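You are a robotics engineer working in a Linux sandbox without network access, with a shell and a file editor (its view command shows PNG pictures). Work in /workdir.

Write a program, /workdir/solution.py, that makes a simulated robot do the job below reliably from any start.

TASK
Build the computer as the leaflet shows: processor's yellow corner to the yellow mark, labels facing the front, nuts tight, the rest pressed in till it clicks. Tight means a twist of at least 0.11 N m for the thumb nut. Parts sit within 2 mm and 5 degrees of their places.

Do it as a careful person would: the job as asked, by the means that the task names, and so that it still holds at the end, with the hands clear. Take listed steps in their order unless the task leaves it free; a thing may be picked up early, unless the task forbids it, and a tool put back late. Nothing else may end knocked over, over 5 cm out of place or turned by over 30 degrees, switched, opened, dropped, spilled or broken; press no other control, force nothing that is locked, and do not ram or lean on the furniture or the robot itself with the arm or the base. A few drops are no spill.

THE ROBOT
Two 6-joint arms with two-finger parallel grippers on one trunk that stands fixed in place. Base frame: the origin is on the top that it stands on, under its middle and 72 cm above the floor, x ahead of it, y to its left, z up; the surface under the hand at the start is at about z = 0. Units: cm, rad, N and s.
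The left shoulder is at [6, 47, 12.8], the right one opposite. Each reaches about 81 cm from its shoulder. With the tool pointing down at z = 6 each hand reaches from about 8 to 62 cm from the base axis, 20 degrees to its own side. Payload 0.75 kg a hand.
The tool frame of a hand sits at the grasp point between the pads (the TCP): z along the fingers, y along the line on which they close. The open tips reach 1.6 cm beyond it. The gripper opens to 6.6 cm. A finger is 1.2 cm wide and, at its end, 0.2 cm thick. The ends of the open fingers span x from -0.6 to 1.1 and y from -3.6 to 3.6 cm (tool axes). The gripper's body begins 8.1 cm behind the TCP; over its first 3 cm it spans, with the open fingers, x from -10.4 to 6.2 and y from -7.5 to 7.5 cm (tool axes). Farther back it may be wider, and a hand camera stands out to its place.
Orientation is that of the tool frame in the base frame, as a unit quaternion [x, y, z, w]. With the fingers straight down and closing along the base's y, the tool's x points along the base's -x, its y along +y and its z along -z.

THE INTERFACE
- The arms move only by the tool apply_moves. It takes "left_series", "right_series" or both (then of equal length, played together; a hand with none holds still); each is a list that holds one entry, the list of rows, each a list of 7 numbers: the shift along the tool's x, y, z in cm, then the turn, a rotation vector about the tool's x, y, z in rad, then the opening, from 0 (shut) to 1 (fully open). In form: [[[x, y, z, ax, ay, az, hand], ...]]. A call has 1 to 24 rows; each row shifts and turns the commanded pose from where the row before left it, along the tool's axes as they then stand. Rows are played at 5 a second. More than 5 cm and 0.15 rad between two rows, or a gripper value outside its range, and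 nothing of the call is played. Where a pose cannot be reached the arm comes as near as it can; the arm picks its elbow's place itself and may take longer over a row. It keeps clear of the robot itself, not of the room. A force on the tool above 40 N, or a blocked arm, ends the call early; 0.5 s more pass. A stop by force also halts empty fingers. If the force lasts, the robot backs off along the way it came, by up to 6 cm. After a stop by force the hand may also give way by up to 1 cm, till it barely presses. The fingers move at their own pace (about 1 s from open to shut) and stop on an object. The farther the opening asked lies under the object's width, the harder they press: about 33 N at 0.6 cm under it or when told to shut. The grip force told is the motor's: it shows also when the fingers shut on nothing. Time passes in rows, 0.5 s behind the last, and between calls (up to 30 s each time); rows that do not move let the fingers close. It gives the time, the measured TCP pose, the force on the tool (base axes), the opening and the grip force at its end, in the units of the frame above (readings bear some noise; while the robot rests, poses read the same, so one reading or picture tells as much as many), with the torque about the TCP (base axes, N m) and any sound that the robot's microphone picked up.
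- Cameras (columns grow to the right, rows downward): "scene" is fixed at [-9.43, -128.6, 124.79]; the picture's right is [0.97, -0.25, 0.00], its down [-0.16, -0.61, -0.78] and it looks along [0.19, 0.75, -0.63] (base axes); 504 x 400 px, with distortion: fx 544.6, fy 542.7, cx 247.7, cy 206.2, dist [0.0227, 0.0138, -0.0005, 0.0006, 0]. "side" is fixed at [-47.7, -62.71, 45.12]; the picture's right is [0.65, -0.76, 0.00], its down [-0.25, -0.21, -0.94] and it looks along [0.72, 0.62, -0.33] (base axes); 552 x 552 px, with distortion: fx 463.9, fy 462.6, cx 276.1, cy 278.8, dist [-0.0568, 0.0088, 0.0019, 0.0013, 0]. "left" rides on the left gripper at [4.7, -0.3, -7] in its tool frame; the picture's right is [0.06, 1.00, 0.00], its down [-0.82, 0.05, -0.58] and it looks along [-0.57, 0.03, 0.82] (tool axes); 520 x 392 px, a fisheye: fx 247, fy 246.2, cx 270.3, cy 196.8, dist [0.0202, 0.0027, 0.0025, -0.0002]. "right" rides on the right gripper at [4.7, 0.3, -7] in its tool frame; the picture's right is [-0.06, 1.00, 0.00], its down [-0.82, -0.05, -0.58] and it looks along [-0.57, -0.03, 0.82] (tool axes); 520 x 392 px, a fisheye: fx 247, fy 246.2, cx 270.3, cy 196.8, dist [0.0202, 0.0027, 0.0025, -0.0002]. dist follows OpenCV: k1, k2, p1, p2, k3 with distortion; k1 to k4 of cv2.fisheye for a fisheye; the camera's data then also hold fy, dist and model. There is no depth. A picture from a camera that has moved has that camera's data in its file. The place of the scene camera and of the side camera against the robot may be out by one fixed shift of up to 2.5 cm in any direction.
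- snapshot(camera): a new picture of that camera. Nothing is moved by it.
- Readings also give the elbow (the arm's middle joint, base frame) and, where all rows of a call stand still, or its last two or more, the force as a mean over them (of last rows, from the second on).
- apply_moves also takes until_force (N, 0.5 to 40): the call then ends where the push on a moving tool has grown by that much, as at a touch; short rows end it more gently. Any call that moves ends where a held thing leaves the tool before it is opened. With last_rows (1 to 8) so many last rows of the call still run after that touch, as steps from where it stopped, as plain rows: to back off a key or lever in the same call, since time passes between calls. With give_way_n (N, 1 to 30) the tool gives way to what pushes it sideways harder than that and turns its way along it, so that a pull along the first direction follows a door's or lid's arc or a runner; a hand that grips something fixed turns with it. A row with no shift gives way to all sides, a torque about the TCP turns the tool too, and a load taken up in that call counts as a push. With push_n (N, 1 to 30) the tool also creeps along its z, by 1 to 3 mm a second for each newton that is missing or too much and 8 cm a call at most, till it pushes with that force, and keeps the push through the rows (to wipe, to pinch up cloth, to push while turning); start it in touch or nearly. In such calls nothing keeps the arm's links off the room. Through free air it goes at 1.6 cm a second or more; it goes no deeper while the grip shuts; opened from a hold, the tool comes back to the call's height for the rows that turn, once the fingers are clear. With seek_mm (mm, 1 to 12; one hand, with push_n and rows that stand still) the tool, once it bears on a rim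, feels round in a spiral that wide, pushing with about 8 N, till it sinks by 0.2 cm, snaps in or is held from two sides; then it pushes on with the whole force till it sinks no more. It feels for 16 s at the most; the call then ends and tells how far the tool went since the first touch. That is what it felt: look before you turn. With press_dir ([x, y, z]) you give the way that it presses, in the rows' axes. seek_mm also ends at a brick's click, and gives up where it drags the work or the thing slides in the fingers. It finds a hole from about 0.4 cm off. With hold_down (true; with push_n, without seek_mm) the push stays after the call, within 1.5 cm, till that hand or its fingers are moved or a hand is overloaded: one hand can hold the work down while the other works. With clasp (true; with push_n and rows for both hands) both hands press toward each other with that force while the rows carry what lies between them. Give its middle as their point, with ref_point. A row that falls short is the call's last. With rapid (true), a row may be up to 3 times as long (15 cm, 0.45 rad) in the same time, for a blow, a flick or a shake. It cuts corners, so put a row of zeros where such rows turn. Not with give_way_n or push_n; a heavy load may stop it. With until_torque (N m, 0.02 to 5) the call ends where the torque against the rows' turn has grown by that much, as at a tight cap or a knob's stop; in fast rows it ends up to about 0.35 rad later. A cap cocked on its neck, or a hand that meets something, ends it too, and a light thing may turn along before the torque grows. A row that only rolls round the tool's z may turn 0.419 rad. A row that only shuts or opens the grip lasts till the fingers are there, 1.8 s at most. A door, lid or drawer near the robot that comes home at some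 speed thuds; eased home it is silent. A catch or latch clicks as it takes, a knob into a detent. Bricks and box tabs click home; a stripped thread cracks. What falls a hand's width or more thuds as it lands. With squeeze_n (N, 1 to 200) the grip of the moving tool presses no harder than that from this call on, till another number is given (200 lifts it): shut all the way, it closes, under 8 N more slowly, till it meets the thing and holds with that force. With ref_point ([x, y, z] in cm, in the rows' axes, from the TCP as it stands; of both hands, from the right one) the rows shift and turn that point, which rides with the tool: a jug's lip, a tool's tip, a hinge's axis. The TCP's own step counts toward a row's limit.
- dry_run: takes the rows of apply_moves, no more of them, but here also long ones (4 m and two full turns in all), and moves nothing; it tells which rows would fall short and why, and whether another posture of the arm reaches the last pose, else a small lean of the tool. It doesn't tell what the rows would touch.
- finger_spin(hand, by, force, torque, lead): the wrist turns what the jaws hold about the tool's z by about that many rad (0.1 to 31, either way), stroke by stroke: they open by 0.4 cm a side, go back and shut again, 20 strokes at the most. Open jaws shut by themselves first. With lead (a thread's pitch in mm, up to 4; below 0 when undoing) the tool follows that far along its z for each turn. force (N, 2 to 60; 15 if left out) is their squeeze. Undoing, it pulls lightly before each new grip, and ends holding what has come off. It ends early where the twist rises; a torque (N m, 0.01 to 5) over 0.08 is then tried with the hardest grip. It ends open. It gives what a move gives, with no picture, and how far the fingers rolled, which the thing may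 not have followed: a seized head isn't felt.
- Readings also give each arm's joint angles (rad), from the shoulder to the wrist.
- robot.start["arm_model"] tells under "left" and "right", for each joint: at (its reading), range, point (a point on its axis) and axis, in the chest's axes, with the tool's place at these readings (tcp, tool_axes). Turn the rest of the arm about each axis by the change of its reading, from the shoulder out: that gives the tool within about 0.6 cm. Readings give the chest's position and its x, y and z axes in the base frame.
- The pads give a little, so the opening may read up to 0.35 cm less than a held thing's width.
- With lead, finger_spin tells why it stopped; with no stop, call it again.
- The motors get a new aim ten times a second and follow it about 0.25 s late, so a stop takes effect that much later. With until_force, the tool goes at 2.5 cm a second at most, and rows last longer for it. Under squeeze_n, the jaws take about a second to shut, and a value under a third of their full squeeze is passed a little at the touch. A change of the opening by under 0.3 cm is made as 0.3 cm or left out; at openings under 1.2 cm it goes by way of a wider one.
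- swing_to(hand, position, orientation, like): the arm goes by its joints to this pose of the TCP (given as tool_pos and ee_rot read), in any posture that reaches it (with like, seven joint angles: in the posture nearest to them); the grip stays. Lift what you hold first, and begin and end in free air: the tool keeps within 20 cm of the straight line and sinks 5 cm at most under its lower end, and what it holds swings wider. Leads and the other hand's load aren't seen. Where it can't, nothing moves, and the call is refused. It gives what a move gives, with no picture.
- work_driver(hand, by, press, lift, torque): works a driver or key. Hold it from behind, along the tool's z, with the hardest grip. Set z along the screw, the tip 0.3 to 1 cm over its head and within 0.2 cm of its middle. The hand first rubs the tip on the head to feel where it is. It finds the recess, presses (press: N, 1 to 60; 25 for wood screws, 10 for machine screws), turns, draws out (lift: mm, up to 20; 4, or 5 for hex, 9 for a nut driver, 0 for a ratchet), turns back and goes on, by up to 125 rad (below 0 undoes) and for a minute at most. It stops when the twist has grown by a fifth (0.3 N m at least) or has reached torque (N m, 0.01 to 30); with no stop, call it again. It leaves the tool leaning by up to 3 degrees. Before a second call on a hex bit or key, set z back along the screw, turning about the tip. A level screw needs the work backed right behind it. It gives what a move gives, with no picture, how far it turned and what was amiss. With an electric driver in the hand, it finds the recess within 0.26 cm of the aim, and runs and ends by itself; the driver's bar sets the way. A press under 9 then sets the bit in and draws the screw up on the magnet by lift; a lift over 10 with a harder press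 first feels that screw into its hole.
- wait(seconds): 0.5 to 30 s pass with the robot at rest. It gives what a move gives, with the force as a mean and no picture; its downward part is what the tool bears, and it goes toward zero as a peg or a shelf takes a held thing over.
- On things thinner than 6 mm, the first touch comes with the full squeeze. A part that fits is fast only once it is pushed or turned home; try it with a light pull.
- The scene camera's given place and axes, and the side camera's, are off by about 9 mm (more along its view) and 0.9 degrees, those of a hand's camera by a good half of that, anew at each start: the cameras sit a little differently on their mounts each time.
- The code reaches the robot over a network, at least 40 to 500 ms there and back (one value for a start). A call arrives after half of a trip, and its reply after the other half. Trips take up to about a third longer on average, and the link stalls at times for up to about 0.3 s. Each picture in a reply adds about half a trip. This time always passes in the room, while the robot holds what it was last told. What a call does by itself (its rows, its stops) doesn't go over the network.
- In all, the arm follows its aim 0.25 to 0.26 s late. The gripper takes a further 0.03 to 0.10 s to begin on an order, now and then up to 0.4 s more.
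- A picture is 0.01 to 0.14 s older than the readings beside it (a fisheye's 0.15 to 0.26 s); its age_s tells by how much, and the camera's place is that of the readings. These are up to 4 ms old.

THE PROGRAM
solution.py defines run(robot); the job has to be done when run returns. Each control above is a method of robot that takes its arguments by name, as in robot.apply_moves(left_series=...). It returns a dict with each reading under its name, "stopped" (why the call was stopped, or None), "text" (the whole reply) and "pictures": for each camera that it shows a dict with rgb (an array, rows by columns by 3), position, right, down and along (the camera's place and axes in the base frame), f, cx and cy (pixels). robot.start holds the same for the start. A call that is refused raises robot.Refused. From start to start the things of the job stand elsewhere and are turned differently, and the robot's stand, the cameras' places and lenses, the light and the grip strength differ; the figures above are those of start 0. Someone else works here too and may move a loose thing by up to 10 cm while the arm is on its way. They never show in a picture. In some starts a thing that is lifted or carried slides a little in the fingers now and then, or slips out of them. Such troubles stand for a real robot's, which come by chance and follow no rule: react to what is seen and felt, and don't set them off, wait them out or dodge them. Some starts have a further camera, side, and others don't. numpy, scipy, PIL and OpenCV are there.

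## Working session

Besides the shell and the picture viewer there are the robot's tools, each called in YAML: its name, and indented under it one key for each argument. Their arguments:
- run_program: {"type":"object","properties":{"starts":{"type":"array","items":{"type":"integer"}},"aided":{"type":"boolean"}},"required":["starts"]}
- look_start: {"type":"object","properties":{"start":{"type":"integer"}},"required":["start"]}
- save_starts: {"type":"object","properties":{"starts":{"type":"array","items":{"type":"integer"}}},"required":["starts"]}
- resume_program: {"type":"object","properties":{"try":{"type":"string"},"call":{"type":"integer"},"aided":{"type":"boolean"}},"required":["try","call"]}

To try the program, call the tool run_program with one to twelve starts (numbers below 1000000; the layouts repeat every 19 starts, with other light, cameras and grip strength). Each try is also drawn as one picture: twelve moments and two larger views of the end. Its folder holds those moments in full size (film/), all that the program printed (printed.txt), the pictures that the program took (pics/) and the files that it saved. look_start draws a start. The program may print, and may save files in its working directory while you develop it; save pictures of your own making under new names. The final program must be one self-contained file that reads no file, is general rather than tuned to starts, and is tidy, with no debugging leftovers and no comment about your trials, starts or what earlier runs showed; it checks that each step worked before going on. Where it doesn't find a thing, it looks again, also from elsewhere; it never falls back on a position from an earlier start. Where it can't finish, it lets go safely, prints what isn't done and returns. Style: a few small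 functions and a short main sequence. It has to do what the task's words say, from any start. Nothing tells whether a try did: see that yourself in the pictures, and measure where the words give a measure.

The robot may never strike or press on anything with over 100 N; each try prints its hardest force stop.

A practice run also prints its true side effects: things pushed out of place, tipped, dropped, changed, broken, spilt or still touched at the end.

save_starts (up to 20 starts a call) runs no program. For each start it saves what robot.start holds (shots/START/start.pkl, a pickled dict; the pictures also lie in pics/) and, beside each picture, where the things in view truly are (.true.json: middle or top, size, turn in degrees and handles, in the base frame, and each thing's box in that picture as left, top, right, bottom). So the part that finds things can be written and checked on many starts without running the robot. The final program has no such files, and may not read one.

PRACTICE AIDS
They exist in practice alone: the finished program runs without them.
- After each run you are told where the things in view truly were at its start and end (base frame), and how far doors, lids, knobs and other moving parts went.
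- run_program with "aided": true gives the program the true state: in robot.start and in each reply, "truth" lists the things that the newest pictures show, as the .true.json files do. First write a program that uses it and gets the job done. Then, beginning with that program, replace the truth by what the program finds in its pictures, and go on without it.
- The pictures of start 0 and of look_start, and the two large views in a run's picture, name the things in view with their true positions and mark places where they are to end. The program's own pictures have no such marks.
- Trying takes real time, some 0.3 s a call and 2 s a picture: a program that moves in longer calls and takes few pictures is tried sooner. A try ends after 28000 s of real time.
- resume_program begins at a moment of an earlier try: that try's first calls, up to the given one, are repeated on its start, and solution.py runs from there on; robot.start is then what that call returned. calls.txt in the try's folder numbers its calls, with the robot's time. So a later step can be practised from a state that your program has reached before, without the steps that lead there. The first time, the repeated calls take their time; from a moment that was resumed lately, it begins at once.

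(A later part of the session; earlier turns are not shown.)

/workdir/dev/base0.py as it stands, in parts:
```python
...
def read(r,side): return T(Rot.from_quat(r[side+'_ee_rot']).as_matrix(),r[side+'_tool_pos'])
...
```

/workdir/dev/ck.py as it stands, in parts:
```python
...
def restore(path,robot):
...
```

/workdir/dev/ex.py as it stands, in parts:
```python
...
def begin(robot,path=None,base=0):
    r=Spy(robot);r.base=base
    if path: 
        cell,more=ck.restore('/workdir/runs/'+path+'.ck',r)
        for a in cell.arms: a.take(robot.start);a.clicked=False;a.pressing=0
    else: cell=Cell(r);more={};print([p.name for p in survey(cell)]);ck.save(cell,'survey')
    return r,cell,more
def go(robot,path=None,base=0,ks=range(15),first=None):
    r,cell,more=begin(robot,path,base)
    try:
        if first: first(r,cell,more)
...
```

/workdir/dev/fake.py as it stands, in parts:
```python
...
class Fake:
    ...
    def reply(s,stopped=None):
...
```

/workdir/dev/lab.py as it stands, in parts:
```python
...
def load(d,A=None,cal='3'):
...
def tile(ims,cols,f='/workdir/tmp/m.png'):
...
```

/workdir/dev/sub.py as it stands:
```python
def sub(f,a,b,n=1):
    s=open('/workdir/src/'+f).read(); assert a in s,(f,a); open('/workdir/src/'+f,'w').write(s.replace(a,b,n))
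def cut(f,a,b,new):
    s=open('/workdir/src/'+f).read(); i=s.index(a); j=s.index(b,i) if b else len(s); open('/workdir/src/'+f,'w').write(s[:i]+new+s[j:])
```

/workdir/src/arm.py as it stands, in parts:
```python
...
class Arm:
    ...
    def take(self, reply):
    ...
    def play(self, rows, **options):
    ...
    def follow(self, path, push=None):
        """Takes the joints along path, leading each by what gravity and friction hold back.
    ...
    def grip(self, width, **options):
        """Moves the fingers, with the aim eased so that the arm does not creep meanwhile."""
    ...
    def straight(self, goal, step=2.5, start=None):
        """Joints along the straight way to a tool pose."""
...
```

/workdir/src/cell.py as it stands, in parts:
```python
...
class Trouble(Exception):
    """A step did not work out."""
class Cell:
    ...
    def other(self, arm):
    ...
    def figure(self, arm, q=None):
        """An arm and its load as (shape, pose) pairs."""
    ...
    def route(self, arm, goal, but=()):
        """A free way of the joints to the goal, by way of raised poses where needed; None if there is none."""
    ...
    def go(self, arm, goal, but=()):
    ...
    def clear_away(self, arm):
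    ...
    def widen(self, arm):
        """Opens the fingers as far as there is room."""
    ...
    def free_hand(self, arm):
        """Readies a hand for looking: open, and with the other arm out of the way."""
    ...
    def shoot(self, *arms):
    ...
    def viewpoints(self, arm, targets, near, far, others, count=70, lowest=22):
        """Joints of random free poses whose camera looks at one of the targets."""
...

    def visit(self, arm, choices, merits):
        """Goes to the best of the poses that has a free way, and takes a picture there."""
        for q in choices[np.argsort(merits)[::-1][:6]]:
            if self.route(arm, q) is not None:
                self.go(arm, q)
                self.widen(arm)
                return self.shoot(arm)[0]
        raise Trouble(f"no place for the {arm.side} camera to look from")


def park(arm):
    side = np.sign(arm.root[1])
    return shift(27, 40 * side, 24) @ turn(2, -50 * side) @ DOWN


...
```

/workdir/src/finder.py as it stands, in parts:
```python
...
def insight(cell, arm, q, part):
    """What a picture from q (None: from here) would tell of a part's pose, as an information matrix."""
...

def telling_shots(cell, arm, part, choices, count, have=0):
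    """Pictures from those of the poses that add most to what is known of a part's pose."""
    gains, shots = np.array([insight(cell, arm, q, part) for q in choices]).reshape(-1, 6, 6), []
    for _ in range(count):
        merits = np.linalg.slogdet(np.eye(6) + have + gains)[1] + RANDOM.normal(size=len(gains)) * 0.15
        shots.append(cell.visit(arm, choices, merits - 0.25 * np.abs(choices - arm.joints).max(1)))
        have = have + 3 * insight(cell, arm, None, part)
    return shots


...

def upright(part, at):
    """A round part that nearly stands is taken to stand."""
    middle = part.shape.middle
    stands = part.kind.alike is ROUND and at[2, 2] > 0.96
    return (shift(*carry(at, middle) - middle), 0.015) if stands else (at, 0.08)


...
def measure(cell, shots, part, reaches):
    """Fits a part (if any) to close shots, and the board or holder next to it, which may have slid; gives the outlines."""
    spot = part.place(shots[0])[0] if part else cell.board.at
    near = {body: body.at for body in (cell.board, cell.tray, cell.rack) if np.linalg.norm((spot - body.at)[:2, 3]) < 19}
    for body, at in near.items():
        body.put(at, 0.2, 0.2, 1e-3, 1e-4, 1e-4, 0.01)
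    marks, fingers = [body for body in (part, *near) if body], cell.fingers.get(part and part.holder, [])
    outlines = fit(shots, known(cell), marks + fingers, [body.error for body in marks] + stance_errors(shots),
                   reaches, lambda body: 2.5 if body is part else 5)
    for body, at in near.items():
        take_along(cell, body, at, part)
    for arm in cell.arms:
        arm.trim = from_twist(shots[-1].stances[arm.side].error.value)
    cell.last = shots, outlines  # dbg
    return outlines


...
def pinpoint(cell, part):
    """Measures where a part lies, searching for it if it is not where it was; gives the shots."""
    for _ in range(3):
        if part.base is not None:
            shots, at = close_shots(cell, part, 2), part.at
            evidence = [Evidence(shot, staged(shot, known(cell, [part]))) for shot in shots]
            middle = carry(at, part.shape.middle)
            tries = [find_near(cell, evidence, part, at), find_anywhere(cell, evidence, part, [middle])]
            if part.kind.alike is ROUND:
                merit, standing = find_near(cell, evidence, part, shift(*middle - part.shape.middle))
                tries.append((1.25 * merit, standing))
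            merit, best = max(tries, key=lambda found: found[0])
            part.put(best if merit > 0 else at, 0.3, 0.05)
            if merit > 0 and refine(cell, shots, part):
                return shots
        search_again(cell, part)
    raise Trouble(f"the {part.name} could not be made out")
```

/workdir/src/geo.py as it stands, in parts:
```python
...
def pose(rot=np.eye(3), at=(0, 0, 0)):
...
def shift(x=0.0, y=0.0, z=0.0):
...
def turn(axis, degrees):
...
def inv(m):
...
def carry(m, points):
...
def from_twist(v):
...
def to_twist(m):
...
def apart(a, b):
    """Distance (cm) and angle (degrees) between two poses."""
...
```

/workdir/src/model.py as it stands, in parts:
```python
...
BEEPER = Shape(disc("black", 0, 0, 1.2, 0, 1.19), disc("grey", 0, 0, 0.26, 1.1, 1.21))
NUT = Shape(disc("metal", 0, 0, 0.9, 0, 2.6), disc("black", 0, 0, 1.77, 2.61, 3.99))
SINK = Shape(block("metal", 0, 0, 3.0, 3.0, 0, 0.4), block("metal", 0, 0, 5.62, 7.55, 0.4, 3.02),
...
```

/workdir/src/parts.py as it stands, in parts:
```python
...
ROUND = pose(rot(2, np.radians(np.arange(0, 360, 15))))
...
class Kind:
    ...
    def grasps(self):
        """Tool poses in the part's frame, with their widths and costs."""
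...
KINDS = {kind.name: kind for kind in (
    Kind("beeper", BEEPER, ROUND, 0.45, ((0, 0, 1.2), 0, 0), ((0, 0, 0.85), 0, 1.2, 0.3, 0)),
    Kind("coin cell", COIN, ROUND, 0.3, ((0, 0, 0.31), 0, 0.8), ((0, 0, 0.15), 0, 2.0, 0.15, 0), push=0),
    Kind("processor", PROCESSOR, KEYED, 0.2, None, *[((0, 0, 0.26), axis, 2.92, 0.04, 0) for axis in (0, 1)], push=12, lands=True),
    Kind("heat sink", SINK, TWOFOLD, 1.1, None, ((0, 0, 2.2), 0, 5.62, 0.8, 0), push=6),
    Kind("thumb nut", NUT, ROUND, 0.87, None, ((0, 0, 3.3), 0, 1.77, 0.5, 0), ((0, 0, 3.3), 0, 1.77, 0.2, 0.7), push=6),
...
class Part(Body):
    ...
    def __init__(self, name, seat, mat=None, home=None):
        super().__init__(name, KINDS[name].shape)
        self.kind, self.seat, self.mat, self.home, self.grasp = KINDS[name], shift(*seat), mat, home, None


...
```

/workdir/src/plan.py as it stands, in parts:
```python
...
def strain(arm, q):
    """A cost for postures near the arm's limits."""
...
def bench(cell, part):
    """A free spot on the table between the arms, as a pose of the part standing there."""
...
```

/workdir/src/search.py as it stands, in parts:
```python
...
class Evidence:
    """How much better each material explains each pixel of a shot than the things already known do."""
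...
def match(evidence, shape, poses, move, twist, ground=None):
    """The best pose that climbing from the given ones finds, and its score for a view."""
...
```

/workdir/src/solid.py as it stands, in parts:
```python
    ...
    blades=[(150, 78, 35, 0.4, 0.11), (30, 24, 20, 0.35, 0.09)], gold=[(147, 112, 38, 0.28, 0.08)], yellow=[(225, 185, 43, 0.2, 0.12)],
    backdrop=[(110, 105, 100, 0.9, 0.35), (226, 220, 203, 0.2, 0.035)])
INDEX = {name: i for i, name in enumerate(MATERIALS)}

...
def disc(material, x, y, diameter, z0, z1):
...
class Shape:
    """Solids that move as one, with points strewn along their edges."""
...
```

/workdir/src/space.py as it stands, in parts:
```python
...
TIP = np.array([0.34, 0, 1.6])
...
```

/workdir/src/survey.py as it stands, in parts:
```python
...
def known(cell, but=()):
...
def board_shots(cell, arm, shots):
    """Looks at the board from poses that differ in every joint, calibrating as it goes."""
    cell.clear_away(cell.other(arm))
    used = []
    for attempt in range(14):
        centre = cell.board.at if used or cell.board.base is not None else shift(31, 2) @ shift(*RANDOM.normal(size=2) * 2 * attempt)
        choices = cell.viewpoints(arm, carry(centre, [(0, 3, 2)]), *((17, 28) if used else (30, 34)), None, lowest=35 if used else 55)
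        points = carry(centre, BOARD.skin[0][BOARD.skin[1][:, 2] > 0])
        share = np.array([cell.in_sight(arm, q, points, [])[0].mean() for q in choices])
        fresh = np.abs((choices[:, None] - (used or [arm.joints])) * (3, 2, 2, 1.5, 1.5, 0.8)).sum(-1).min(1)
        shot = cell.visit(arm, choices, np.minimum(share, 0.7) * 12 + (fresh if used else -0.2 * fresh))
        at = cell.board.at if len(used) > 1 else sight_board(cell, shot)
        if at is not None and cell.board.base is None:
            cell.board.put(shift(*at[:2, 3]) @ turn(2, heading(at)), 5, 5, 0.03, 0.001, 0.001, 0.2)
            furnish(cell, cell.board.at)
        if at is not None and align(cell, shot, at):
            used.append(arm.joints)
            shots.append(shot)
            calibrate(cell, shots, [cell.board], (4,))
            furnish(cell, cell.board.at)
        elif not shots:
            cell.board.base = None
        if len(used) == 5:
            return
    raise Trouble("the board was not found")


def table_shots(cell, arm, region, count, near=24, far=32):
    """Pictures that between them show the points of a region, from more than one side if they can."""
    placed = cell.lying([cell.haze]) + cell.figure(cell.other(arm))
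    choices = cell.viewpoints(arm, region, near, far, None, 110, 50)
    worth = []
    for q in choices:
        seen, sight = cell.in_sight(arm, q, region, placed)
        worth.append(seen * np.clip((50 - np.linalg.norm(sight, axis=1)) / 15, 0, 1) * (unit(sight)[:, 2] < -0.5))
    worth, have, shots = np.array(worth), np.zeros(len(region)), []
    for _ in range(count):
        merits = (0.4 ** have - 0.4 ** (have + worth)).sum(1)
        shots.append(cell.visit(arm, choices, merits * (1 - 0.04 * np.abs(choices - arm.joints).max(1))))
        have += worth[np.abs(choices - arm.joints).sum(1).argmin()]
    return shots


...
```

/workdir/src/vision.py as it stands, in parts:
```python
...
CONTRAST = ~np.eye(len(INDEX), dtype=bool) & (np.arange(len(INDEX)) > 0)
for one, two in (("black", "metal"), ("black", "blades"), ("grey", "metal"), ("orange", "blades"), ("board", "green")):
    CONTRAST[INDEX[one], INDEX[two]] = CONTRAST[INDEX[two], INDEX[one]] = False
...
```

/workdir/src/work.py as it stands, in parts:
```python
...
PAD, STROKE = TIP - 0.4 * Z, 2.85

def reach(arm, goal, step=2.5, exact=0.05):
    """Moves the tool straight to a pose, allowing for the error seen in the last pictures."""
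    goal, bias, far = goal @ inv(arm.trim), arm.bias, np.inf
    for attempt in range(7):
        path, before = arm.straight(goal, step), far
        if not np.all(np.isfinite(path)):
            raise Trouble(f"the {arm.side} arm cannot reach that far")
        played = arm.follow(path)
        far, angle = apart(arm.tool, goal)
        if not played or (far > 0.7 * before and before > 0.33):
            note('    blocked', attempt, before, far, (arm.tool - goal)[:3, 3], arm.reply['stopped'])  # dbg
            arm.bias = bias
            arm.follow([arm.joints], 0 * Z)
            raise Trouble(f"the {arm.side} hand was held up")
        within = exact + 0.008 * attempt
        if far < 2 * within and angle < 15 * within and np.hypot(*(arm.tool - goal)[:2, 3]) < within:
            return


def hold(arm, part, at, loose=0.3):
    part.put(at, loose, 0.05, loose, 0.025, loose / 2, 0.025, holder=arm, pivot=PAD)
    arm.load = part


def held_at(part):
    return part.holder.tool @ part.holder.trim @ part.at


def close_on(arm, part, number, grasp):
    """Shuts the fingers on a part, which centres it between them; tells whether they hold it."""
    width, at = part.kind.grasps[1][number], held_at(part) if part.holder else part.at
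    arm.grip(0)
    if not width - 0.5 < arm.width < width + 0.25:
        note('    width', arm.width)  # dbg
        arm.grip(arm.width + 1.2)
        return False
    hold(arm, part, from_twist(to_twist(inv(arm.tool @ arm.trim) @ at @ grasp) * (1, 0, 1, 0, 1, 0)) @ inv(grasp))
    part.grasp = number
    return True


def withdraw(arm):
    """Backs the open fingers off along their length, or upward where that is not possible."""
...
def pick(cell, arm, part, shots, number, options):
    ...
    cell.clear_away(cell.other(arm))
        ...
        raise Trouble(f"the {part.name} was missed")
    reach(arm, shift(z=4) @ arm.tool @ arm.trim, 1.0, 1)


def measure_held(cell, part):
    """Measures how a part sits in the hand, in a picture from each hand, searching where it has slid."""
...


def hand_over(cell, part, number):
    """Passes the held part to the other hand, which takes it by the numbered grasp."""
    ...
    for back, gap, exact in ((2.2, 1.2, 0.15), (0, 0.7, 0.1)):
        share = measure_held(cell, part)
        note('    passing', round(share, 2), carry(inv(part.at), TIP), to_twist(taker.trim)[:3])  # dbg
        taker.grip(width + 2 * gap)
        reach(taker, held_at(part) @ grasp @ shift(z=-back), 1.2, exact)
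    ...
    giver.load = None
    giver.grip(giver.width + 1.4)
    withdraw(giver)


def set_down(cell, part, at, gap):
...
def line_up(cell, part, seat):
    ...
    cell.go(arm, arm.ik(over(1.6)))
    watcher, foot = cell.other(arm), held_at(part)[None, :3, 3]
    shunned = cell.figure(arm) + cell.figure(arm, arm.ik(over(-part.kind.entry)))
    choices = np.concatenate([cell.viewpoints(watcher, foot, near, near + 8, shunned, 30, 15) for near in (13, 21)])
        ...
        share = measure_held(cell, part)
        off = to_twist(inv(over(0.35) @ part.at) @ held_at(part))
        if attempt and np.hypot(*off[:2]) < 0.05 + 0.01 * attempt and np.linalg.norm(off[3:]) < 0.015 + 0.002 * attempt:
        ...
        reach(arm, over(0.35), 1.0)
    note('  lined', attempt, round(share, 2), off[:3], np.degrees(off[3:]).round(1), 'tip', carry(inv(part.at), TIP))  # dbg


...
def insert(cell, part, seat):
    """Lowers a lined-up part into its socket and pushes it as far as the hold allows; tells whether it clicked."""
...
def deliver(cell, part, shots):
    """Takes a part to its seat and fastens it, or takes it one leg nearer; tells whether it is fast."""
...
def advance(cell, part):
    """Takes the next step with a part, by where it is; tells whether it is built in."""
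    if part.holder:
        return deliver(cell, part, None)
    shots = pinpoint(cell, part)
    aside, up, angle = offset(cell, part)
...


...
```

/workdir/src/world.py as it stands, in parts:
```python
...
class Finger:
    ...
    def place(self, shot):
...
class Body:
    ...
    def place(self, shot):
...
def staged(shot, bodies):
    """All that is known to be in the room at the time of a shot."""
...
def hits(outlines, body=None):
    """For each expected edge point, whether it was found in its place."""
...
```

View /workdir/tmp/m.png

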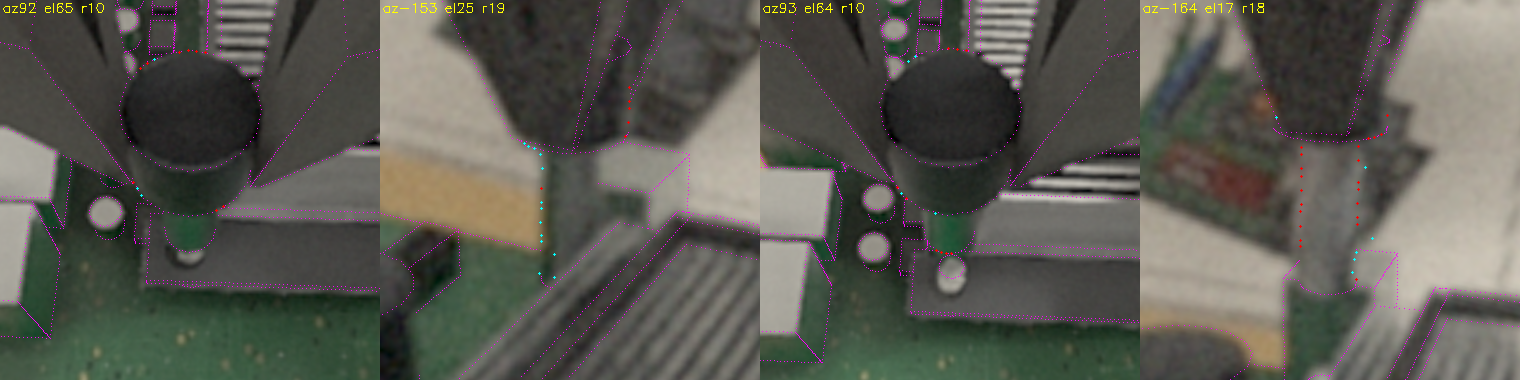

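```bash
cd /workdir/dev; cat > lj.py <<'E'
from lab import *
from work import *
import ck
np.set_printoptions(linewidth=250,suppress=True,precision=2)
BASE=int(os.environ.get("B",0))
run,ckn,side,a,b=sys.argv[1:6]
cell,more=ck.restore(f'/workdir/runs/{run}/{ckn}.ck',None);D=pickle.load(open(f'/workdir/runs/{run}/data.pkl','rb'));arm=[x for x in cell.arms if x.side==side][0]
print('bias',arm.bias*1e3,'lean',arm.lean)
# commanded poses backwards from the checkpoint
end=[int(l.split()[1]) for l in open(f'/workdir/runs/{run}/ck.txt') if l.split()[0]==ckn][0]
cmd=arm.fk(arm.aim);out=[]
for i in range(end-BASE-1,int(a)-BASE-1,-1):
    n,k,r=D['log'][i]
    if n=='apply_moves' and side+'_series' in k:
        arm.take(r);q=arm.ik(cmd)
        if i+BASE<int(b): out.append(f"{i+1+BASE} {len(k[side+'_series'][0])} tip {carry(arm.tool,TIP)} lag {((q-arm.read-arm.sag(arm.read))*1e3).round()} q {(arm.read*1e3).round()} {np.round(r[side+'_contact_force'])}")
        for row in k[side+'_series'][0][::-1]: cmd=cmd@inv(from_twist(row[:6]))
print('\n'.join(out[::-1]))
E
B=890 python lj.py 030_start14 over7 left 902 986
```

```text
bias [ -2.49  12.36   5.54   6.17 -13.25   9.67] lean [ 0.01 -1.    0.9  -1.   -1.   -0.01]
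903 24 tip [29.36 24.85 17.97] lag [  2.  24.   3.   5. -15.  14.] q [-734.  -97. 1788.  -72. 1444. -511.] [-4.  4. -2.]
904 16 tip [13.72  0.31  5.17] lag [  2.  15.  26.  -5. -24.  16.] q [-1388.   477.  1424.   -60.  1228. -2181.] [-2. 12.  0.]
905 3 tip [13.71  0.2   5.14] lag [  0.  14.  32.  -3. -17.  13.] q [-1388.   478.  1423.   -61.  1224. -2178.] [-1.  8.  1.]
908 3 tip [13.72  0.2   5.1 ] lag [ -0.  13.  34.  -2. -16.  13.] q [-1388.   479.  1424.   -61.  1223. -2178.] [0. 1. 1.]
909 2 tip [13.97  0.32  3.5 ] lag [  5.  18.  35.  -8. -22.  23.] q [-1383.   495.  1453.   -60.  1176. -2171.] [ 0. -3.  4.]
910 2 tip [14.05  0.22  3.52] lag [  3.  -6.  17.  -7. -10.  19.] q [-1380.   494.  1454.   -65.  1169. -2165.] [ 0. -2. -5.]
911 2 tip [14.13  0.14  3.53] lag [  2.   0.  26.  -6. -15.  16.] q [-1380.   494.  1454.   -62.  1166. -2164.] [ 0. -1. -2.]
912 3 tip [14.11  0.11  3.51] lag [  1.  10.  31.  -5. -14.  17.] q [-1380.   494.  1455.   -62.  1163. -2165.] [ 2. -6.  3.]
913 13 tip [13.97  3.55  5.44] lag [ 6. 25. 16. -6.  4. 22.] q [-1092.   235.  1991.  -957.   779. -1088.] [ 1. -2.  4.]
916 17 tip [15.88 -5.12  3.98] lag [-6. 27. 11.  3.  2. 10.] q [-1138.   832.   971.  -656.  1541. -2784.] [-8. 18. -1.]
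919 3 tip [15.83 -5.04  4.04] lag [-3. 17. 20.  2. -6. 18.] q [-1138.   833.   968.  -657.  1548. -2788.] [-0.  4.  0.]
920 17 tip [13.98  0.16  5.79] lag [ -3.  14.  43.  -3. -25.  10.] q [-1384.   478.  1401.   -58.  1251. -2157.] [ 1. -2.  5.]
921 3 tip [14.    0.18  5.74] lag [ -2.  14.  35.  -3. -21.  14.] q [-1385.   478.  1403.   -56.  1250. -2158.] [-1.  7. -1.]
924 3 tip [13.97  0.15  5.66] lag [ -2.  11.  35.  -0. -21.  14.] q [-1385.   481.  1400.   -58.  1251. -2157.] [-2.  8.  2.]
925 3 tip [14.1  0.3  3.6] lag [  2.  22.  31.  -8. -18.  14.] q [-1381.   493.  1454.   -59.  1174. -2165.] [-0. -3.  5.]
926 2 tip [14.05  0.15  3.8 ] lag [  1.  -5.  24. -10. -20.  17.] q [-1381.   494.  1444.   -63.  1181. -2161.] [ 0.  0. -5.]
927 2 tip [14.02  0.09  3.88] lag [ -1. -11.  24.  -7. -25.  11.] q [-1380.   493.  1443.   -67.  1181. -2159.] [-1.  0. -6.]
928 2 tip [14.12 -0.05  3.98] lag [ -1.   3.  23.  -5. -17.  11.] q [-1380.   490.  1444.   -63.  1173. -2159.] [ 1. -6. -3.]
929 3 tip [14.16 -0.08  3.98] lag [ -2.  11.  29.  -4. -17.  13.] q [-1380.   490.  1444.   -63.  1171. -2158.] [ 2. -6.  2.]
930 17 tip [13.1   5.48  4.49] lag [  2.  22.  23. -34.  -5.  43.] q [-1253.    82.  2212.  -787.   378. -2186.] [ 1. -1.  4.]
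933 9 tip [14.79 -2.53  6.99] lag [-1. 29.  1. -8.  4. 15.] q [-1106.   474.  1546.  -828.  1103. -1962.] [-7. 11.  0.]
936 3 tip [14.81 -2.61  7.02] lag [ -1.  17.  12. -11.  -0.  21.] q [-1107.   476.  1542.  -827.  1104. -1965.] [-1.  3. -1.]
937 24 tip [13.87  0.21  6.27] lag [ -5.  24.  13.   2. -12.  16.] q [-1341.   475.  1393.  -165.  1252.  -767.] [-3. 14. -1.]
938 5 tip [13.88 -0.17  6.16] lag [ -4.  19.  21.  -4. -13.  15.] q [-1385.   489.  1370.   -68.  1256.  -593.] [-1.  5.  1.]
939 3 tip [13.86 -0.25  6.31] lag [ -1.  16.  21.  -7. -16.  16.] q [-1386.   489.  1364.   -67.  1261.  -591.] [-2. 12. -3.]
942 3 tip [13.87 -0.3   6.45] lag [ -2.  15.  23.  -5. -20.  17.] q [-1385.   489.  1359.   -69.  1265.  -591.] [-3. 12. -1.]
943 3 tip [13.98 -0.18  4.18] lag [  1.  22.  30.  -3. -17.   6.] q [-1385.   507.  1408.   -64.  1193.  -604.] [-0. -3.  5.]
944 2 tip [14.04  0.08  3.92] lag [  1.  -3.  29.  -4. -16.   8.] q [-1383.   506.  1419.   -62.  1189.  -616.] [  2. -15.  -1.]
945 2 tip [14.06  0.07  4.01] lag [ -0.  -6.  21.  -8. -15.  17.] q [-1384.   505.  1418.   -60.  1190.  -617.] [ 2. -9. -4.]
946 2 tip [13.94  0.11  2.95] lag [  0.  24.  22.  -6. -12.  18.] q [-1384.   513.  1442.   -64.  1153.  -614.] [-0.  0.  3.]
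947 2 tip [13.98 -0.01  2.82] lag [ -1.  19.  15.   0. -12.  14.] q [-1383.   522.  1432.   -67.  1159.  -610.] [-3. 14. -1.]
948 2 tip [14.04  0.16  2.77] lag [ -3.  -4.  24.  -1. -12.   8.] q [-1384.   518.  1440.   -61.  1155.  -612.] [  3. -18.  -2.]
949 2 tip [14.07 -0.    3.18] lag [ -4.  -5.  22.  -5. -23.   8.] q [-1384.   518.  1425.   -61.  1170.  -613.] [ 0.  1. -7.]
950 2 tip [14.03 -0.06  3.02] lag [ -3.  -5.  30.  -8. -21.  17.] q [-1385.   516.  1434.   -61.  1156.  -622.] [  4. -18.  -2.]
951 3 tip [14.02 -0.07  3.03] lag [ -3.   6.  22.  -5. -18.  13.] q [-1384.   515.  1435.   -62.  1154.  -621.] [-0.  6.  0.]
952 5 tip [14.08 -0.35  6.87] lag [ -2. -12.  21.  -6. -14.  18.] q [-1384.   478.  1363.   -62.  1260.  -625.] [ 0. -1. -7.]
953 18 tip [38.15  9.82  9.08] lag [-2. 35. -9.  4. -8. 10.] q [-841.  493. 1262.  -79. 1340.  727.] [-9. 10. -1.]
962 3 tip [38.44  9.62  7.18] lag [-5. 33.  7.  3. -5.  7.] q [-842.  521. 1280.  -74. 1294.  726.] [ 0. -1.  4.]
963 2 tip [38.49  9.58  7.56] lag [ -6.   6.   4.   3. -10.  10.] q [-841.  521. 1267.  -76. 1309.  720.] [-2.  2. -6.]
964 2 tip [38.42  9.65  7.33] lag [-7.  5. 10.  4. -7. 13.] q [-841.  520. 1277.  -76. 1300.  724.] [ 12. -13.  -1.]
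965 2 tip [38.16  9.69  7.27] lag [-5.  4.  9.  4. -7. 10.] q [-845.  519. 1280.  -74. 1306.  720.] [ 4. -4. -5.]
966 2 tip [38.63  9.52  7.74] lag [ -1.   6.   4.   2. -10.  13.] q [-841.  517. 1267.  -73. 1303.  724.] [-2.  3. -5.]
967 2 tip [38.4   9.43  7.55] lag [-7. 27. 19.  6. -9. 10.] q [-843.  520. 1269.  -80. 1304.  723.] [0. 1. 2.]
968 2 tip [38.3   9.68  7.33] lag [ -5.   7.  22.   3. -13.  13.] q [-844.  521. 1275.  -72. 1307.  720.] [ 9. -8.  1.]
972 2 tip [38.2   9.72  7.27] lag [  2.   7.  18.   2. -14.  15.] q [-843.  518. 1282.  -76. 1303.  722.] [ 10. -11.   1.]
973 2 tip [38.41  9.66  7.44] lag [  1.  21.  10.  -1. -19.  16.] q [-842.  520. 1273.  -74. 1306.  723.] [-9.  9. -2.]
974 2 tip [38.33  9.75  7.14] lag [  0.  14.  13.  -1. -12.  14.] q [-841.  518. 1286.  -76. 1295.  725.] [ 7. -8.  1.]
975 2 tip [38.27  9.7   7.16] lag [-4. 20. -0.  1. -8.  7.] q [-842.  519. 1284.  -78. 1298.  725.] [-2.  3. -1.]
976 2 tip [38.32  9.64  7.33] lag [-5. 19. -0.  4. -8.  6.] q [-842.  519. 1278.  -78. 1302.  724.] [-7.  9. -5.]
980 2 tip [38.23  9.6   7.16] lag [-6. 31. -3.  9. -3.  8.] q [-845.  526. 1273.  -74. 1308.  717.] [-10.  12.  -2.]
981 2 tip [38.33  9.59  7.39] lag [ -6.  27.   5.   8. -11.  16.] q [-847.  528. 1261.  -68. 1320.  716.] [-10.  11.  -2.]
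982 2 tip [38.3   9.69  7.06] lag [ -2.   2.  13.   5. -11.   6.] q [-845.  529. 1270.  -68. 1312.  729.] [ 10. -11.  -1.]
983 2 tip [38.3   9.72  7.19] lag [ -2.  -2.  14.   4. -16.  10.] q [-845.  529. 1266.  -68. 1318.  715.] [-1.  1. -6.]
```

```bash
cd /workdir/dev; python - <<'E'
from sub import *
cut('work.py',"def reach(","def held_at(",'''def reach(arm, goal, step=2.5, exact=0.05):
    """Moves the tool straight to a pose, allowing for the error seen in the last pictures."""
    goal, bias, above = goal @ inv(arm.trim), arm.bias, np.inf
    for attempt in range(7):
        path, before = arm.straight(goal, step), above
        if not np.all(np.isfinite(path)):
            raise Trouble(f"the {arm.side} arm cannot reach that far")
        played = arm.follow(path)
        (far, angle), above = apart(arm.tool, goal), (arm.tool - goal)[2, 3]
        if not played or (attempt and above > max(0.3, before - 0.1) and before > 0.3):
            note('    blocked', attempt, before, far, (arm.tool - goal)[:3, 3], arm.reply['stopped'])  # dbg
            arm.bias = bias
            arm.follow([arm.joints], 0 * Z)
            raise Trouble(f"the {arm.side} hand was held up")
        within = exact + 0.008 * attempt
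        if far < 2 * within and angle < 15 * within and np.hypot(*(arm.tool - goal)[:2, 3]) < within:
            return


def hold(arm, part, at, loose):
    part.put(at, loose, 0.04, loose, 0.015, loose / 3, 0.015, holder=arm, pivot=PAD)
    arm.load, part.proofs = part, []


''')
sub('work.py',"(1, 0, 1, 0, 1, 0)) @ inv(grasp))","(1, 0, 1, 0, 1, 0)) @ inv(grasp), 0.15)")
sub('work.py',"""    reach(arm, shift(z=4) @ arm.tool @ arm.trim, 1.0, 1)

""","""    reach(arm, shift(z=4) @ arm.tool @ arm.trim, 1.0, 1)
    measure_held(cell, part, [arm], keep=True)

""")
cut('work.py',"def measure_held(","def hand_over(",'''def search_hand(cell, shots, part):
    """Tries where a part may have slid to between the pads."""
    evidence, tool = [Evidence(shot, staged(shot, known(cell, [part]))) for shot in shots], part.holder.tool @ part.holder.trim
    slides = [tool @ shift(*PAD + RANDOM.normal(size=3) * (0.5, 0, 0.5)) @ turn(1, RANDOM.normal() * 12) @ shift(*-PAD) @ part.at for _ in range(300)]
    off = to_twist(shift(*-PAD) @ inv(tool) @ match(evidence, part.shape, np.array(slides), 0.2, 0.04)[0] @ inv(part.at) @ shift(*PAD))
    return shift(*PAD) @ from_twist(off * (1, 0, 1, 0, 1, 0)) @ shift(*-PAD) @ part.at


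def measure_held(cell, part, arms, keep=False):
    """Measures how a part sits in the hand, with the pictures kept of it unless it has slid since."""
    arm, shots = part.holder, cell.shoot(*arms)
    if arm.width < part.kind.grasps[1][part.grasp] - 0.5:
        raise Trouble(f"the {part.name} has slipped out")

    def test(reaches):
        return hits([outline for outline in measure(cell, part.proofs + shots, part, reaches) if outline.shot in shots], part)

    found, at = test((7, 4, 3, 2)), part.at
    for search in (False, True):
        if found.mean() < 0.6:
            steady = dict(vars(part))
            hold(arm, part, search_hand(cell, shots, part) if search else at, 0.4)
            slid = test((12, 7, 4, 3, 2))
            note('    slid?', search, found.sum(), len(found), slid.sum(), len(slid), to_twist(inv(at) @ part.at))  # dbg
            if slid.sum() < 1.25 * found.sum() + 12:
                vars(part).update(steady)
                slid = test((3, 2))
            found = slid
    part.proofs += shots * keep
    note('    held', found.sum(), len(found), carry(inv(part.at), TIP), to_twist(inv(part.at) @ inv(part.kind.grasps[0][part.grasp]))[3:] * 57)  # dbg
    if found.mean() < 0.25 and len(found) > 60:
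        raise Trouble(f"the {part.name} is not seen in the hand")


def watch(cell, part, shunned=()):
    """Takes the free hand to where its camera tells most of a held part."""
    arm, watcher, foot = part.holder, cell.other(part.holder), held_at(part)[None, :3, 3]
    choices = np.concatenate([cell.viewpoints(watcher, foot, near, near + 8, cell.figure(arm) + list(shunned), 30, 15) for near in (13, 21)])
    cell.go(watcher, telling(cell, watcher, part, choices, insight(cell, arm, None, part)))
    cell.widen(watcher)


def inspect(cell, part):
    """Measures a held part afresh, over the bare table."""
    arm = part.holder
    tools = shift(z=4) @ bench(cell, part) @ ROUND @ inv(part.at)
    cell.clear_away(cell.other(arm))
    cell.go(arm, cell.reachable(arm, arm.ik(tools), -strain(arm, arm.ik(tools))))
    watch(cell, part)
    hold(arm, part, part.at, 0.3)
    measure_held(cell, part, cell.arms, keep=True)


''')
sub('work.py',"""        share = measure_held(cell, part)
        note('    passing', round(share, 2), carry(inv(part.at), TIP), to_twist(taker.trim)[:3])  # dbg
""","""        measure_held(cell, part, cell.arms)
""")
cut('work.py',"    watcher, foot = cell.other(arm), held_at(part)[None, :3, 3]\n    shunned","        off = to_twist(inv(over","""    watch(cell, part, cell.figure(arm, arm.ik(over(-part.kind.entry))))
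    for attempt in range(6):
        measure_held(cell, part, cell.arms)
""")
sub('work.py',"attempt, round(share, 2), off[:3], np.degrees(off[3:]).round(1), 'tip', carry(inv(part.at), TIP))","attempt, off[:3], np.degrees(off[3:]).round(1))")
sub('work.py',"""    giver.grip(giver.width + 1.4)
    withdraw(giver)
""","""    giver.grip(giver.width + 1.4)
    withdraw(giver)
    measure_held(cell, part, cell.arms, keep=True)
""")
sub('work.py',"""    if part.holder:
        return deliver(cell, part, None)""","""    if part.holder:
        inspect(cell, part)
        return deliver(cell, part, None)""")
sub('finder.py',"part.place(shots[0])[0] if part","part.place(shots[-1])[0] if part")
cut('finder.py',"def telling_shots(","def upright(",'''def telling(cell, arm, part, choices, have):
    """That one of the poses from which a picture adds most to what is known of a part's pose."""
    gains = np.array([insight(cell, arm, q, part) for q in choices]).reshape(-1, 6, 6)
    merits = np.linalg.slogdet(np.eye(6) + have + gains)[1] + RANDOM.normal(size=len(gains)) * 0.15
    return cell.reachable(arm, choices, merits - 0.25 * np.abs(choices - arm.joints).max(1))


def close_shots(cell, part):
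    """Two pictures of a lying part from different sides, taken by the nearer arm."""
    middle, near = carry(part.at, part.shape.middle), 12 + 0.5 * (part.shape.high - part.shape.low).max()
    arm = min(cell.arms, key=lambda arm: np.linalg.norm(arm.root - middle))
    cell.free_hand(arm)
    choices = cell.viewpoints(arm, middle[None], near, near + 8, [], 50, 35)
    first = cell.look_from(arm, telling(cell, arm, part, choices, 0))
    return [first, cell.look_from(arm, telling(cell, arm, part, choices, 3 * insight(cell, arm, None, part)))]


''')
sub('finder.py',"close_shots(cell, part, 2)","close_shots(cell, part)")
cut('cell.py',"    def visit(","def park(",'''    def reachable(self, arm, choices, merits):
        """The best of some rows of joints to which there is a free way."""
        for number in np.argsort(merits)[::-1][:8]:
            if np.isfinite(merits[number]) and self.route(arm, choices[number]) is not None:
                return choices[number]
        raise Trouble(f"no place for the {arm.side} hand to go")

    def look_from(self, arm, q):
        self.go(arm, q)
        self.widen(arm)
        return self.shoot(arm)[0]


''')
sub('survey.py',"cell.visit(arm, choices, np.minimum(share, 0.7) * 12 + (fresh if used else -0.2 * fresh))","cell.look_from(arm, cell.reachable(arm, choices, np.minimum(share, 0.7) * 12 + (fresh if used else -0.2 * fresh)))")
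sub('survey.py',"cell.visit(arm, choices, merits * (1 - 0.04 * np.abs(choices - arm.joints).max(1)))","cell.look_from(arm, cell.reachable(arm, choices, merits * (1 - 0.04 * np.abs(choices - arm.joints).max(1))))")
sub('parts.py',"self.home, self.grasp = KINDS[name], shift(*seat), mat, home, None","self.home = KINDS[name], shift(*seat), mat, home\n        self.grasp, self.proofs = None, []")
sub('solid.py',"(226, 220, 203, 0.2, 0.035)])\nINDEX","(226, 220, 203, 0.2, 0.035)], chrome=[(97, 95, 90, 0.45, 0.04), (100, 88, 76, 0.55, 0.13), (50, 85, 58, 0.3, 0.1)])\nINDEX")
sub('vision.py','("board", "green")):','("board", "green"),\n                 *[("chrome", other) for other in ("black", "metal", "grey", "board")]):')
sub('model.py','NUT = Shape(disc("metal"','NUT = Shape(disc("chrome"')
s=open('ex.py').read()
s=s.replace("a.clicked=False;a.pressing=0\n","""a.clicked=False;a.pressing=0
        for p in cell.parts: p.proofs=getattr(p,'proofs',[])
        for a in cell.arms:
            for d in(1,-1,1,-1):
                if not a.load and not a.play([[0.,0.,-.4*d,0.,0.,0.,a.opening]]*3,until_force=.5): a.bias=np.zeros(6);break
""")
open('ex.py','w').write(s)
E
cd ..; cat > solution.py <<'E'
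import sys; sys.path.insert(0,'/workdir/dev')
from ex import *
def run(robot): go(robot,'029_start14/end7',890,range(7,11))
E
```

```text
(no output)
```

resume_program:
  try: "029_start14"
  call: 890

```text
start 14: the program ran to its end; ended at 2383 s after 387 calls; force stops 1, the hardest at 40 N; side effects: pc ram is still touched; picture: runs/031_start14/film.png
truly, at the start (base frame, cm): processor middle [23.1, -21.8, 1.5], turned -1.0 degrees; heat sink middle [53.3, -38.7, 1.7], turned 47.0 degrees; thumb nut middle [28.7, -17.2, 1.5], turned 155.0 degrees; thumb nut middle [29.3, -22.3, 2.6], turned -81.0 degrees; thumb nut middle [29.8, -25.8, 2.6], turned -81.0 degrees; thumb nut middle [30.4, -29.2, 2.6], turned -81.0 degrees; cooling fan middle [25.5, -36.6, 1.4], turned -22.0 degrees; memory stick middle [30.1, 35.5, 2.3], turned 25.0 degrees; memory stick middle [32.0, 31.4, 2.3], turned 25.0 degrees; graphics card middle [25.9, 44.7, 4.1], turned -65.0 degrees; network card middle [28.5, 40.5, 3.7], turned -65.0 degrees; disk drive middle [34.9, -32.6, 5.6], turned -81.0 degrees; disk drive middle [39.5, -31.8, 5.6], turned -81.0 degrees; coin cell middle [23.8, -26.5, 1.5], turned -81.0 degrees; beeper middle [16.3, -2.4, 0.6], turned 178.0 degrees; mainboard frame middle [33.8, 4.0, 2.5], turned -90.0 degrees
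truly, at the end (base frame, cm): heat sink middle [35.6, 5.0, 4.4], turned 91.0 degrees; thumb nut middle [38.4, 9.6, 5.3], turned 141.0 degrees; thumb nut middle [32.6, 0.1, 5.3], turned 106.0 degrees; thumb nut middle [32.4, 9.5, 5.3], turned 58.0 degrees; thumb nut middle [38.6, 0.2, 5.3], turned -100.0 degrees; cooling fan middle [35.6, 5.0, 6.5], turned -179.0 degrees; memory stick middle [25.1, 4.6, 7.2], turned -89.0 degrees; memory stick middle [28.7, 5.2, 3.9], turned -89.0 degrees; graphics card middle [29.0, 15.2, 10.6], turned 176.0 degrees; network card middle [12.2, 0.1, 0.8], turned 24.0 degrees; disk drive middle [31.9, -31.0, 5.6], turned -85.0 degrees; disk drive middle [36.4, -30.6, 5.6], turned -85.0 degrees; coin cell middle [28.7, 18.4, 2.2], turned -84.0 degrees; beeper middle [25.6, 13.7, 2.6], turned -121.0 degrees; mainboard frame middle [33.7, 4.1, 2.5], turned -89.0 degrees; card holder middle [23.4, 15.5, 5.2], turned 176.0 degrees
   12N 2.14 13      18N 2.13 20      24N 1.82 27      30N 1.46 31   height [ 0.03 -0.25 -0.22]
    6N 3.86 9      12N 3.66 14 CLICK  pressed
memory stick l 8.9 tilt 0 
    held 113 141 [-0.05 -4.01  1.71] [ 3.62 -0.6  -0.49]
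    slid? False 78 311 101 307 [-0.04 -0.3  -0.58 -0.12  0.    0.01]
    slid? True 76 312 101 308 [-0.04 -0.31 -0.57 -0.11  0.    0.01]
    held 78 311 [-0.01 -4.14  1.59] [ 3.5  -0.16  0.04]
    blocked 1 0.8459698777366897 1.3916627854479087 [-0.8  -0.82  0.8 ] None
memory stick: trying again, as the left hand was held up
    slid? False 162 357 165 357 [-0.01  0.02 -0.02  0.    0.    0.  ]
    slid? True 161 357 164 358 [-0.    0.01  0.    0.    0.    0.  ]
    held 164 357 [-0.01 -4.16  1.71] [-0.1  -0.17 -0.16]
memory stick l 8.8 tilt 0 
memory stick: trying again, as the left arm was stopped: stopped in row 22 (left hand): the arm was blocked (hand on the other arm); the commanded pose is now the measured one
    slid? False 207 370 206 370 [ 0.01 -0.    0.    0.   -0.   -0.  ]
    slid? True 205 370 207 369 [ 0.01 -0.01 -0.01  0.   -0.   -0.  ]
    held 206 370 [-0.01 -4.13  1.71] [0.48 0.04 0.14]
memory stick l 8.8 tilt 0 
    slid? False 73 272 181 278 [-0.23 -0.02  0.   -0.   -0.    0.05]
    held 181 278 [ 0.01 -4.04  1.79] [ 0.78 -0.15 -2.95]
    slid? False 45 250 44 249 [ 0.    0.01 -0.    0.    0.    0.  ]
    slid? True 44 249 42 249 [ 0.   -0.01 -0.    0.    0.    0.  ]
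    held 45 250 [-0.01 -4.08  1.72] [-3.19 -0.32  0.14]
memory stick: trying again, as the memory stick is not seen in the hand
    held 243 365 [-0.01 -4.05  1.64] [-6.93 -0.13 -0.27]
memory stick l 9.7 tilt 0 
    slid? False 32 212 121 226 [-0.02  0.5   1.8   0.37  0.    0.  ]
    slid? True 121 226 120 226 [-0.03  0.5   1.82  0.37  0.01  0.  ]
    held 121 226 [-0.   -4.33  1.48] [-27.96  -0.17  -0.29]
    blocked 2 0.23516683011980088 0.8660734403327142 [-0.74 -0.4   0.19] stopped in row 1 (left hand): the force on the tool passed its limit at 40 N (the readings are from after the stop); the commanded pose is now the measured one
memory stick: trying again, as the left hand was held up
Traceback (most recent call last):
  File "/workdir/dev/ex.py", line 26, in go
    for k in ks: CUR[0]=k;install(cell,cell.parts[k]);MARK(cell,'in')
                          ~~~~~~~^^^^^^^^^^^^^^^^^^^^
  File "/workdir/src/work.py", line 364, in install
    raise Trouble(f"the {part.name} could not be built in")
cell.Trouble: the memory stick could not be built in
```

```bash
cd /workdir; head -42 runs/031_start14/printed.txt | cut -c1-220; cat runs/031_start14/ck.txt | tr '\n' ' '
```

```text
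thumb nut l 0.0 tilt 0 
    held 40 44 [-0.01  0.03  2.82] [-0.95  0.08  0.  ]
    slid? False 27 49 33 50 [ 0.02 -0.25  0.07 -0.07 -0.    0.  ]
    slid? True 27 50 26 50 [ 0.01  0.16 -0.06  0.08 -0.   -0.  ]
    held 27 50 [-0.01  0.03  2.82] [-0.99  0.14  0.  ]
    slid? False 20 35 23 35 [-0.01  0.22  0.15  0.05  0.    0.  ]
    slid? True 13 36 24 34 [-0.01 -0.16  0.26  0.06  0.   -0.  ]
    held 13 36 [-0.    0.04  2.83] [-0.97  0.05  0.01]
    held 24 37 [-0.    0.01  2.79] [-0.76  0.05  0.  ]
  lined 2 [ 0.03 -0.03  0.18] [-0.4 -0.1  0.3]
    entered [ 0.21 -0.09  0.9 ]    6N 4.98 11   height [ 0.15 -0.02  0.92]
thumb nut: trying again, as the thumb nut did not go in
    held 81 84 [-0.    0.02  2.83] [-1.12 -0.    0.  ]
thumb nut l 0.0 tilt 0 
    slid? False 23 41 22 40 [ 0.   -0.02  0.1   0.01  0.   -0.  ]
    slid? True 22 41 7 31 [ 0.01 -0.01  1.03 -0.   -0.    0.  ]
    held 22 41 [-0.    0.02  2.83] [-1.04 -0.    0.  ]
    held 24 34 [-0.01  0.02  2.83] [-1.04 -0.02 -0.  ]
    slid? False 20 34 21 32 [ 0.01 -0.    0.11 -0.01 -0.   -0.  ]
    slid? True 20 34 21 33 [ 0.   -0.02  0.13 -0.02  0.   -0.  ]
    held 20 34 [-0.    0.02  2.83] [-1.05 -0.04 -0.  ]
  lined 2 [0.04 0.01 0.12] [-0.  0. -0.]
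    entered [-0.05  0.03  0.42]    6N 4.52 8   height [-0.04  0.03  0.42]
    0 2.8 -0.14    1 2.8 -0.11    2 2.8 -0.08    3 2.8 -0.04    4 2.8 -0.04    5 2.8 -0.05    6 1.3 -0.04    twists [0.   0.07 0.13 0.12 0.12 0.15 0.14 0.14 0.21 0.23] 1.65
fan r 1.9 tilt 10 
    held 95 105 [-0.   -0.05  0.62] [0.36 0.26 0.07]
    held 59 85 [-0.   -0.05  0.62] [ 0.7   0.17 -0.01]
    held 67 98 [-0.   -0.05  0.62] [0.43 0.36 0.03]
  lined 1 [ 0.05 -0.01  0.03] [ 0.3 -0.2 -0.2]
    entered [0.07 0.12 0.15]    6N 4.46 10      12N 4.46 15      18N 4.35 20 CLICK  height [0.11 0.2  0.02]
memory stick l 8.0 tilt 0 
    held 122 138 [-0.    3.91  1.69] [ 0.99 -0.03 -0.14]
    held 200 259 [0.   3.9  1.71] [-0.09 -0.05 -0.1 ]
    held 181 218 [0.   3.91 1.69] [ 0.09  0.07 -0.2 ]
    held 183 228 [-0.    3.88  1.72] [-0.11  0.18 -0.09]
    held 190 229 [0.   3.9  1.69] [-0.   -0.   -0.18]
    held 192 225 [-0.    3.91  1.68] [ 0.28  0.18 -0.22]
  lined 4 [ 0.03 -0.03  0.04] [-0.2 -0.1  0.1]
    entered [-0.04 -0.05  0.93]    6N 2.40 9      12N 2.14 13      18N 2.13 20      24N 1.82 27      30N 1.46 31   height [ 0.03 -0.25 -0.22]
    6N 3.86 9      12N 3.66 14 CLICK  pressed
memory stick l 8.9 tilt 0 
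    held 113 141 [-0.05 -4.01  1.71] [ 3.62 -0.6  -0.49]
over7 936 trouble7 940 over7b 973 let7 978 in7 1072 over8 1108 let8 1115 in8 1115 over9 1176 let9 1185 in9 1199 trouble10 1230 trouble10b 1237 trouble10c 1259 trouble10d 1277 end10 1277 
```

View /workdir/runs/031_start14/film.png

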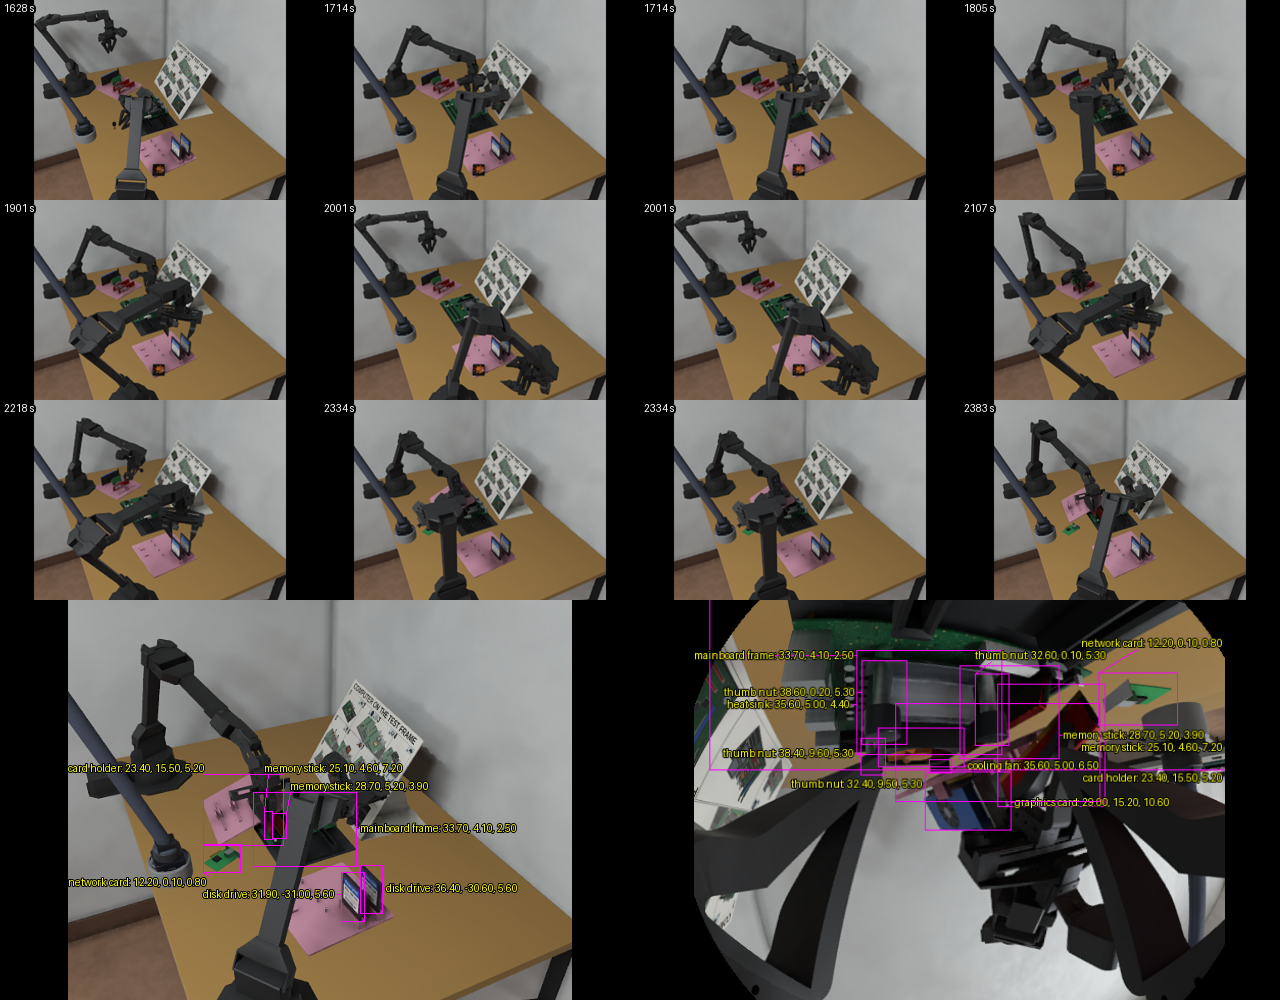

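```bash
cd /workdir/dev; cat v7.py; B=890 python lg.py 031_start14 trouble10 left 1205 1222; cat > v8.py <<'E'
from lab import *
D=pickle.load(open('/workdir/runs/'+sys.argv[1]+'/data.pkl','rb'));B=int(os.environ.get('B',0));a,b=map(int,sys.argv[2:4]);ims=[]
for s in D['shots']:
    if a<=s['call']+B<=b and (len(sys.argv)<5 or s['side']==sys.argv[4]):
        im=np.ascontiguousarray((255*(s['pic']['rgb']/255.)**.7).astype(np.uint8)[::-1,::-1]);cv2.putText(im,f"{s['call']+B} {s['side']}",(2,14),0,.5,(255,255,0),1);ims.append(im)
print(len(ims));tile(ims[:6],3)
E
B=890 python v8.py 031_start14 1205 1226
```

```text
from lab import *
from work import *
import ck
# v7.py run ck "(board point)" half base call call ... : logged shots at these calls, no wire
run,ckn,pt,half,base=sys.argv[1:6]
cell,more=ck.restore(f'/workdir/runs/{run}/{ckn}.ck',None);A={a.side:a for a in cell.arms};_,S,D=load('runs/'+run,A)
calls=[s['call']+int(base) for s in D['shots']];t=carry(cell.board.at,eval(pt))
if len(sys.argv)==6: print([(c,s.side[0]) for c,s in zip(calls,S) if np.linalg.norm(s.camera()[0][:3,3]-t)<25 and s.lens.inside(s.lens.project(carry(inv(s.camera()[0]),t)))])
else:
    ims=[view(S[calls.index(int(c))],t,float(half),[],300,wire=False) for c in sys.argv[6:]];tile(ims,min(5,len(ims)))
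1207 apply 3 [28.71 41.43 11.04] 2.22 [ 8. -4.  2.]  
1208 apply 24 [33.   37.84  5.02] 2.22 [ 1. -2.  5.]  
1209 apply 3 [32.89 37.89  4.96] 5.52 [ 4. -1.  2.]  
1212 apply 3 [32.81 37.95  4.82] 2.22 [ 6. -3.  0.]  
1213 apply 3 [33.11 37.67  3.18] 2.22 [-5.  3.  1.]  
1214 apply 2 [33.24 37.63  3.36] 2.22 [-2.  1. -6.]  
1215 apply 2 [33.05 37.63  2.03] 2.22 [ 2. -0.  5.]  
1216 apply 2 [33.19 37.76  2.25] 2.22 [ 1. -0. -6.]  
1217 apply 2 [33.25 37.71  2.16] 2.22 [-8.  4. -0.]  
1218 apply 3 [33.28 37.66  2.17] 0.51 [-1.  1.  0.]  
1219 apply 6 [33.11 37.75  5.96] 0.51 [  1.  -1. -16.]  
1222 apply 24 [24.44  4.85 14.92] 0.51 [ -6.  16. -12.]  
4
```

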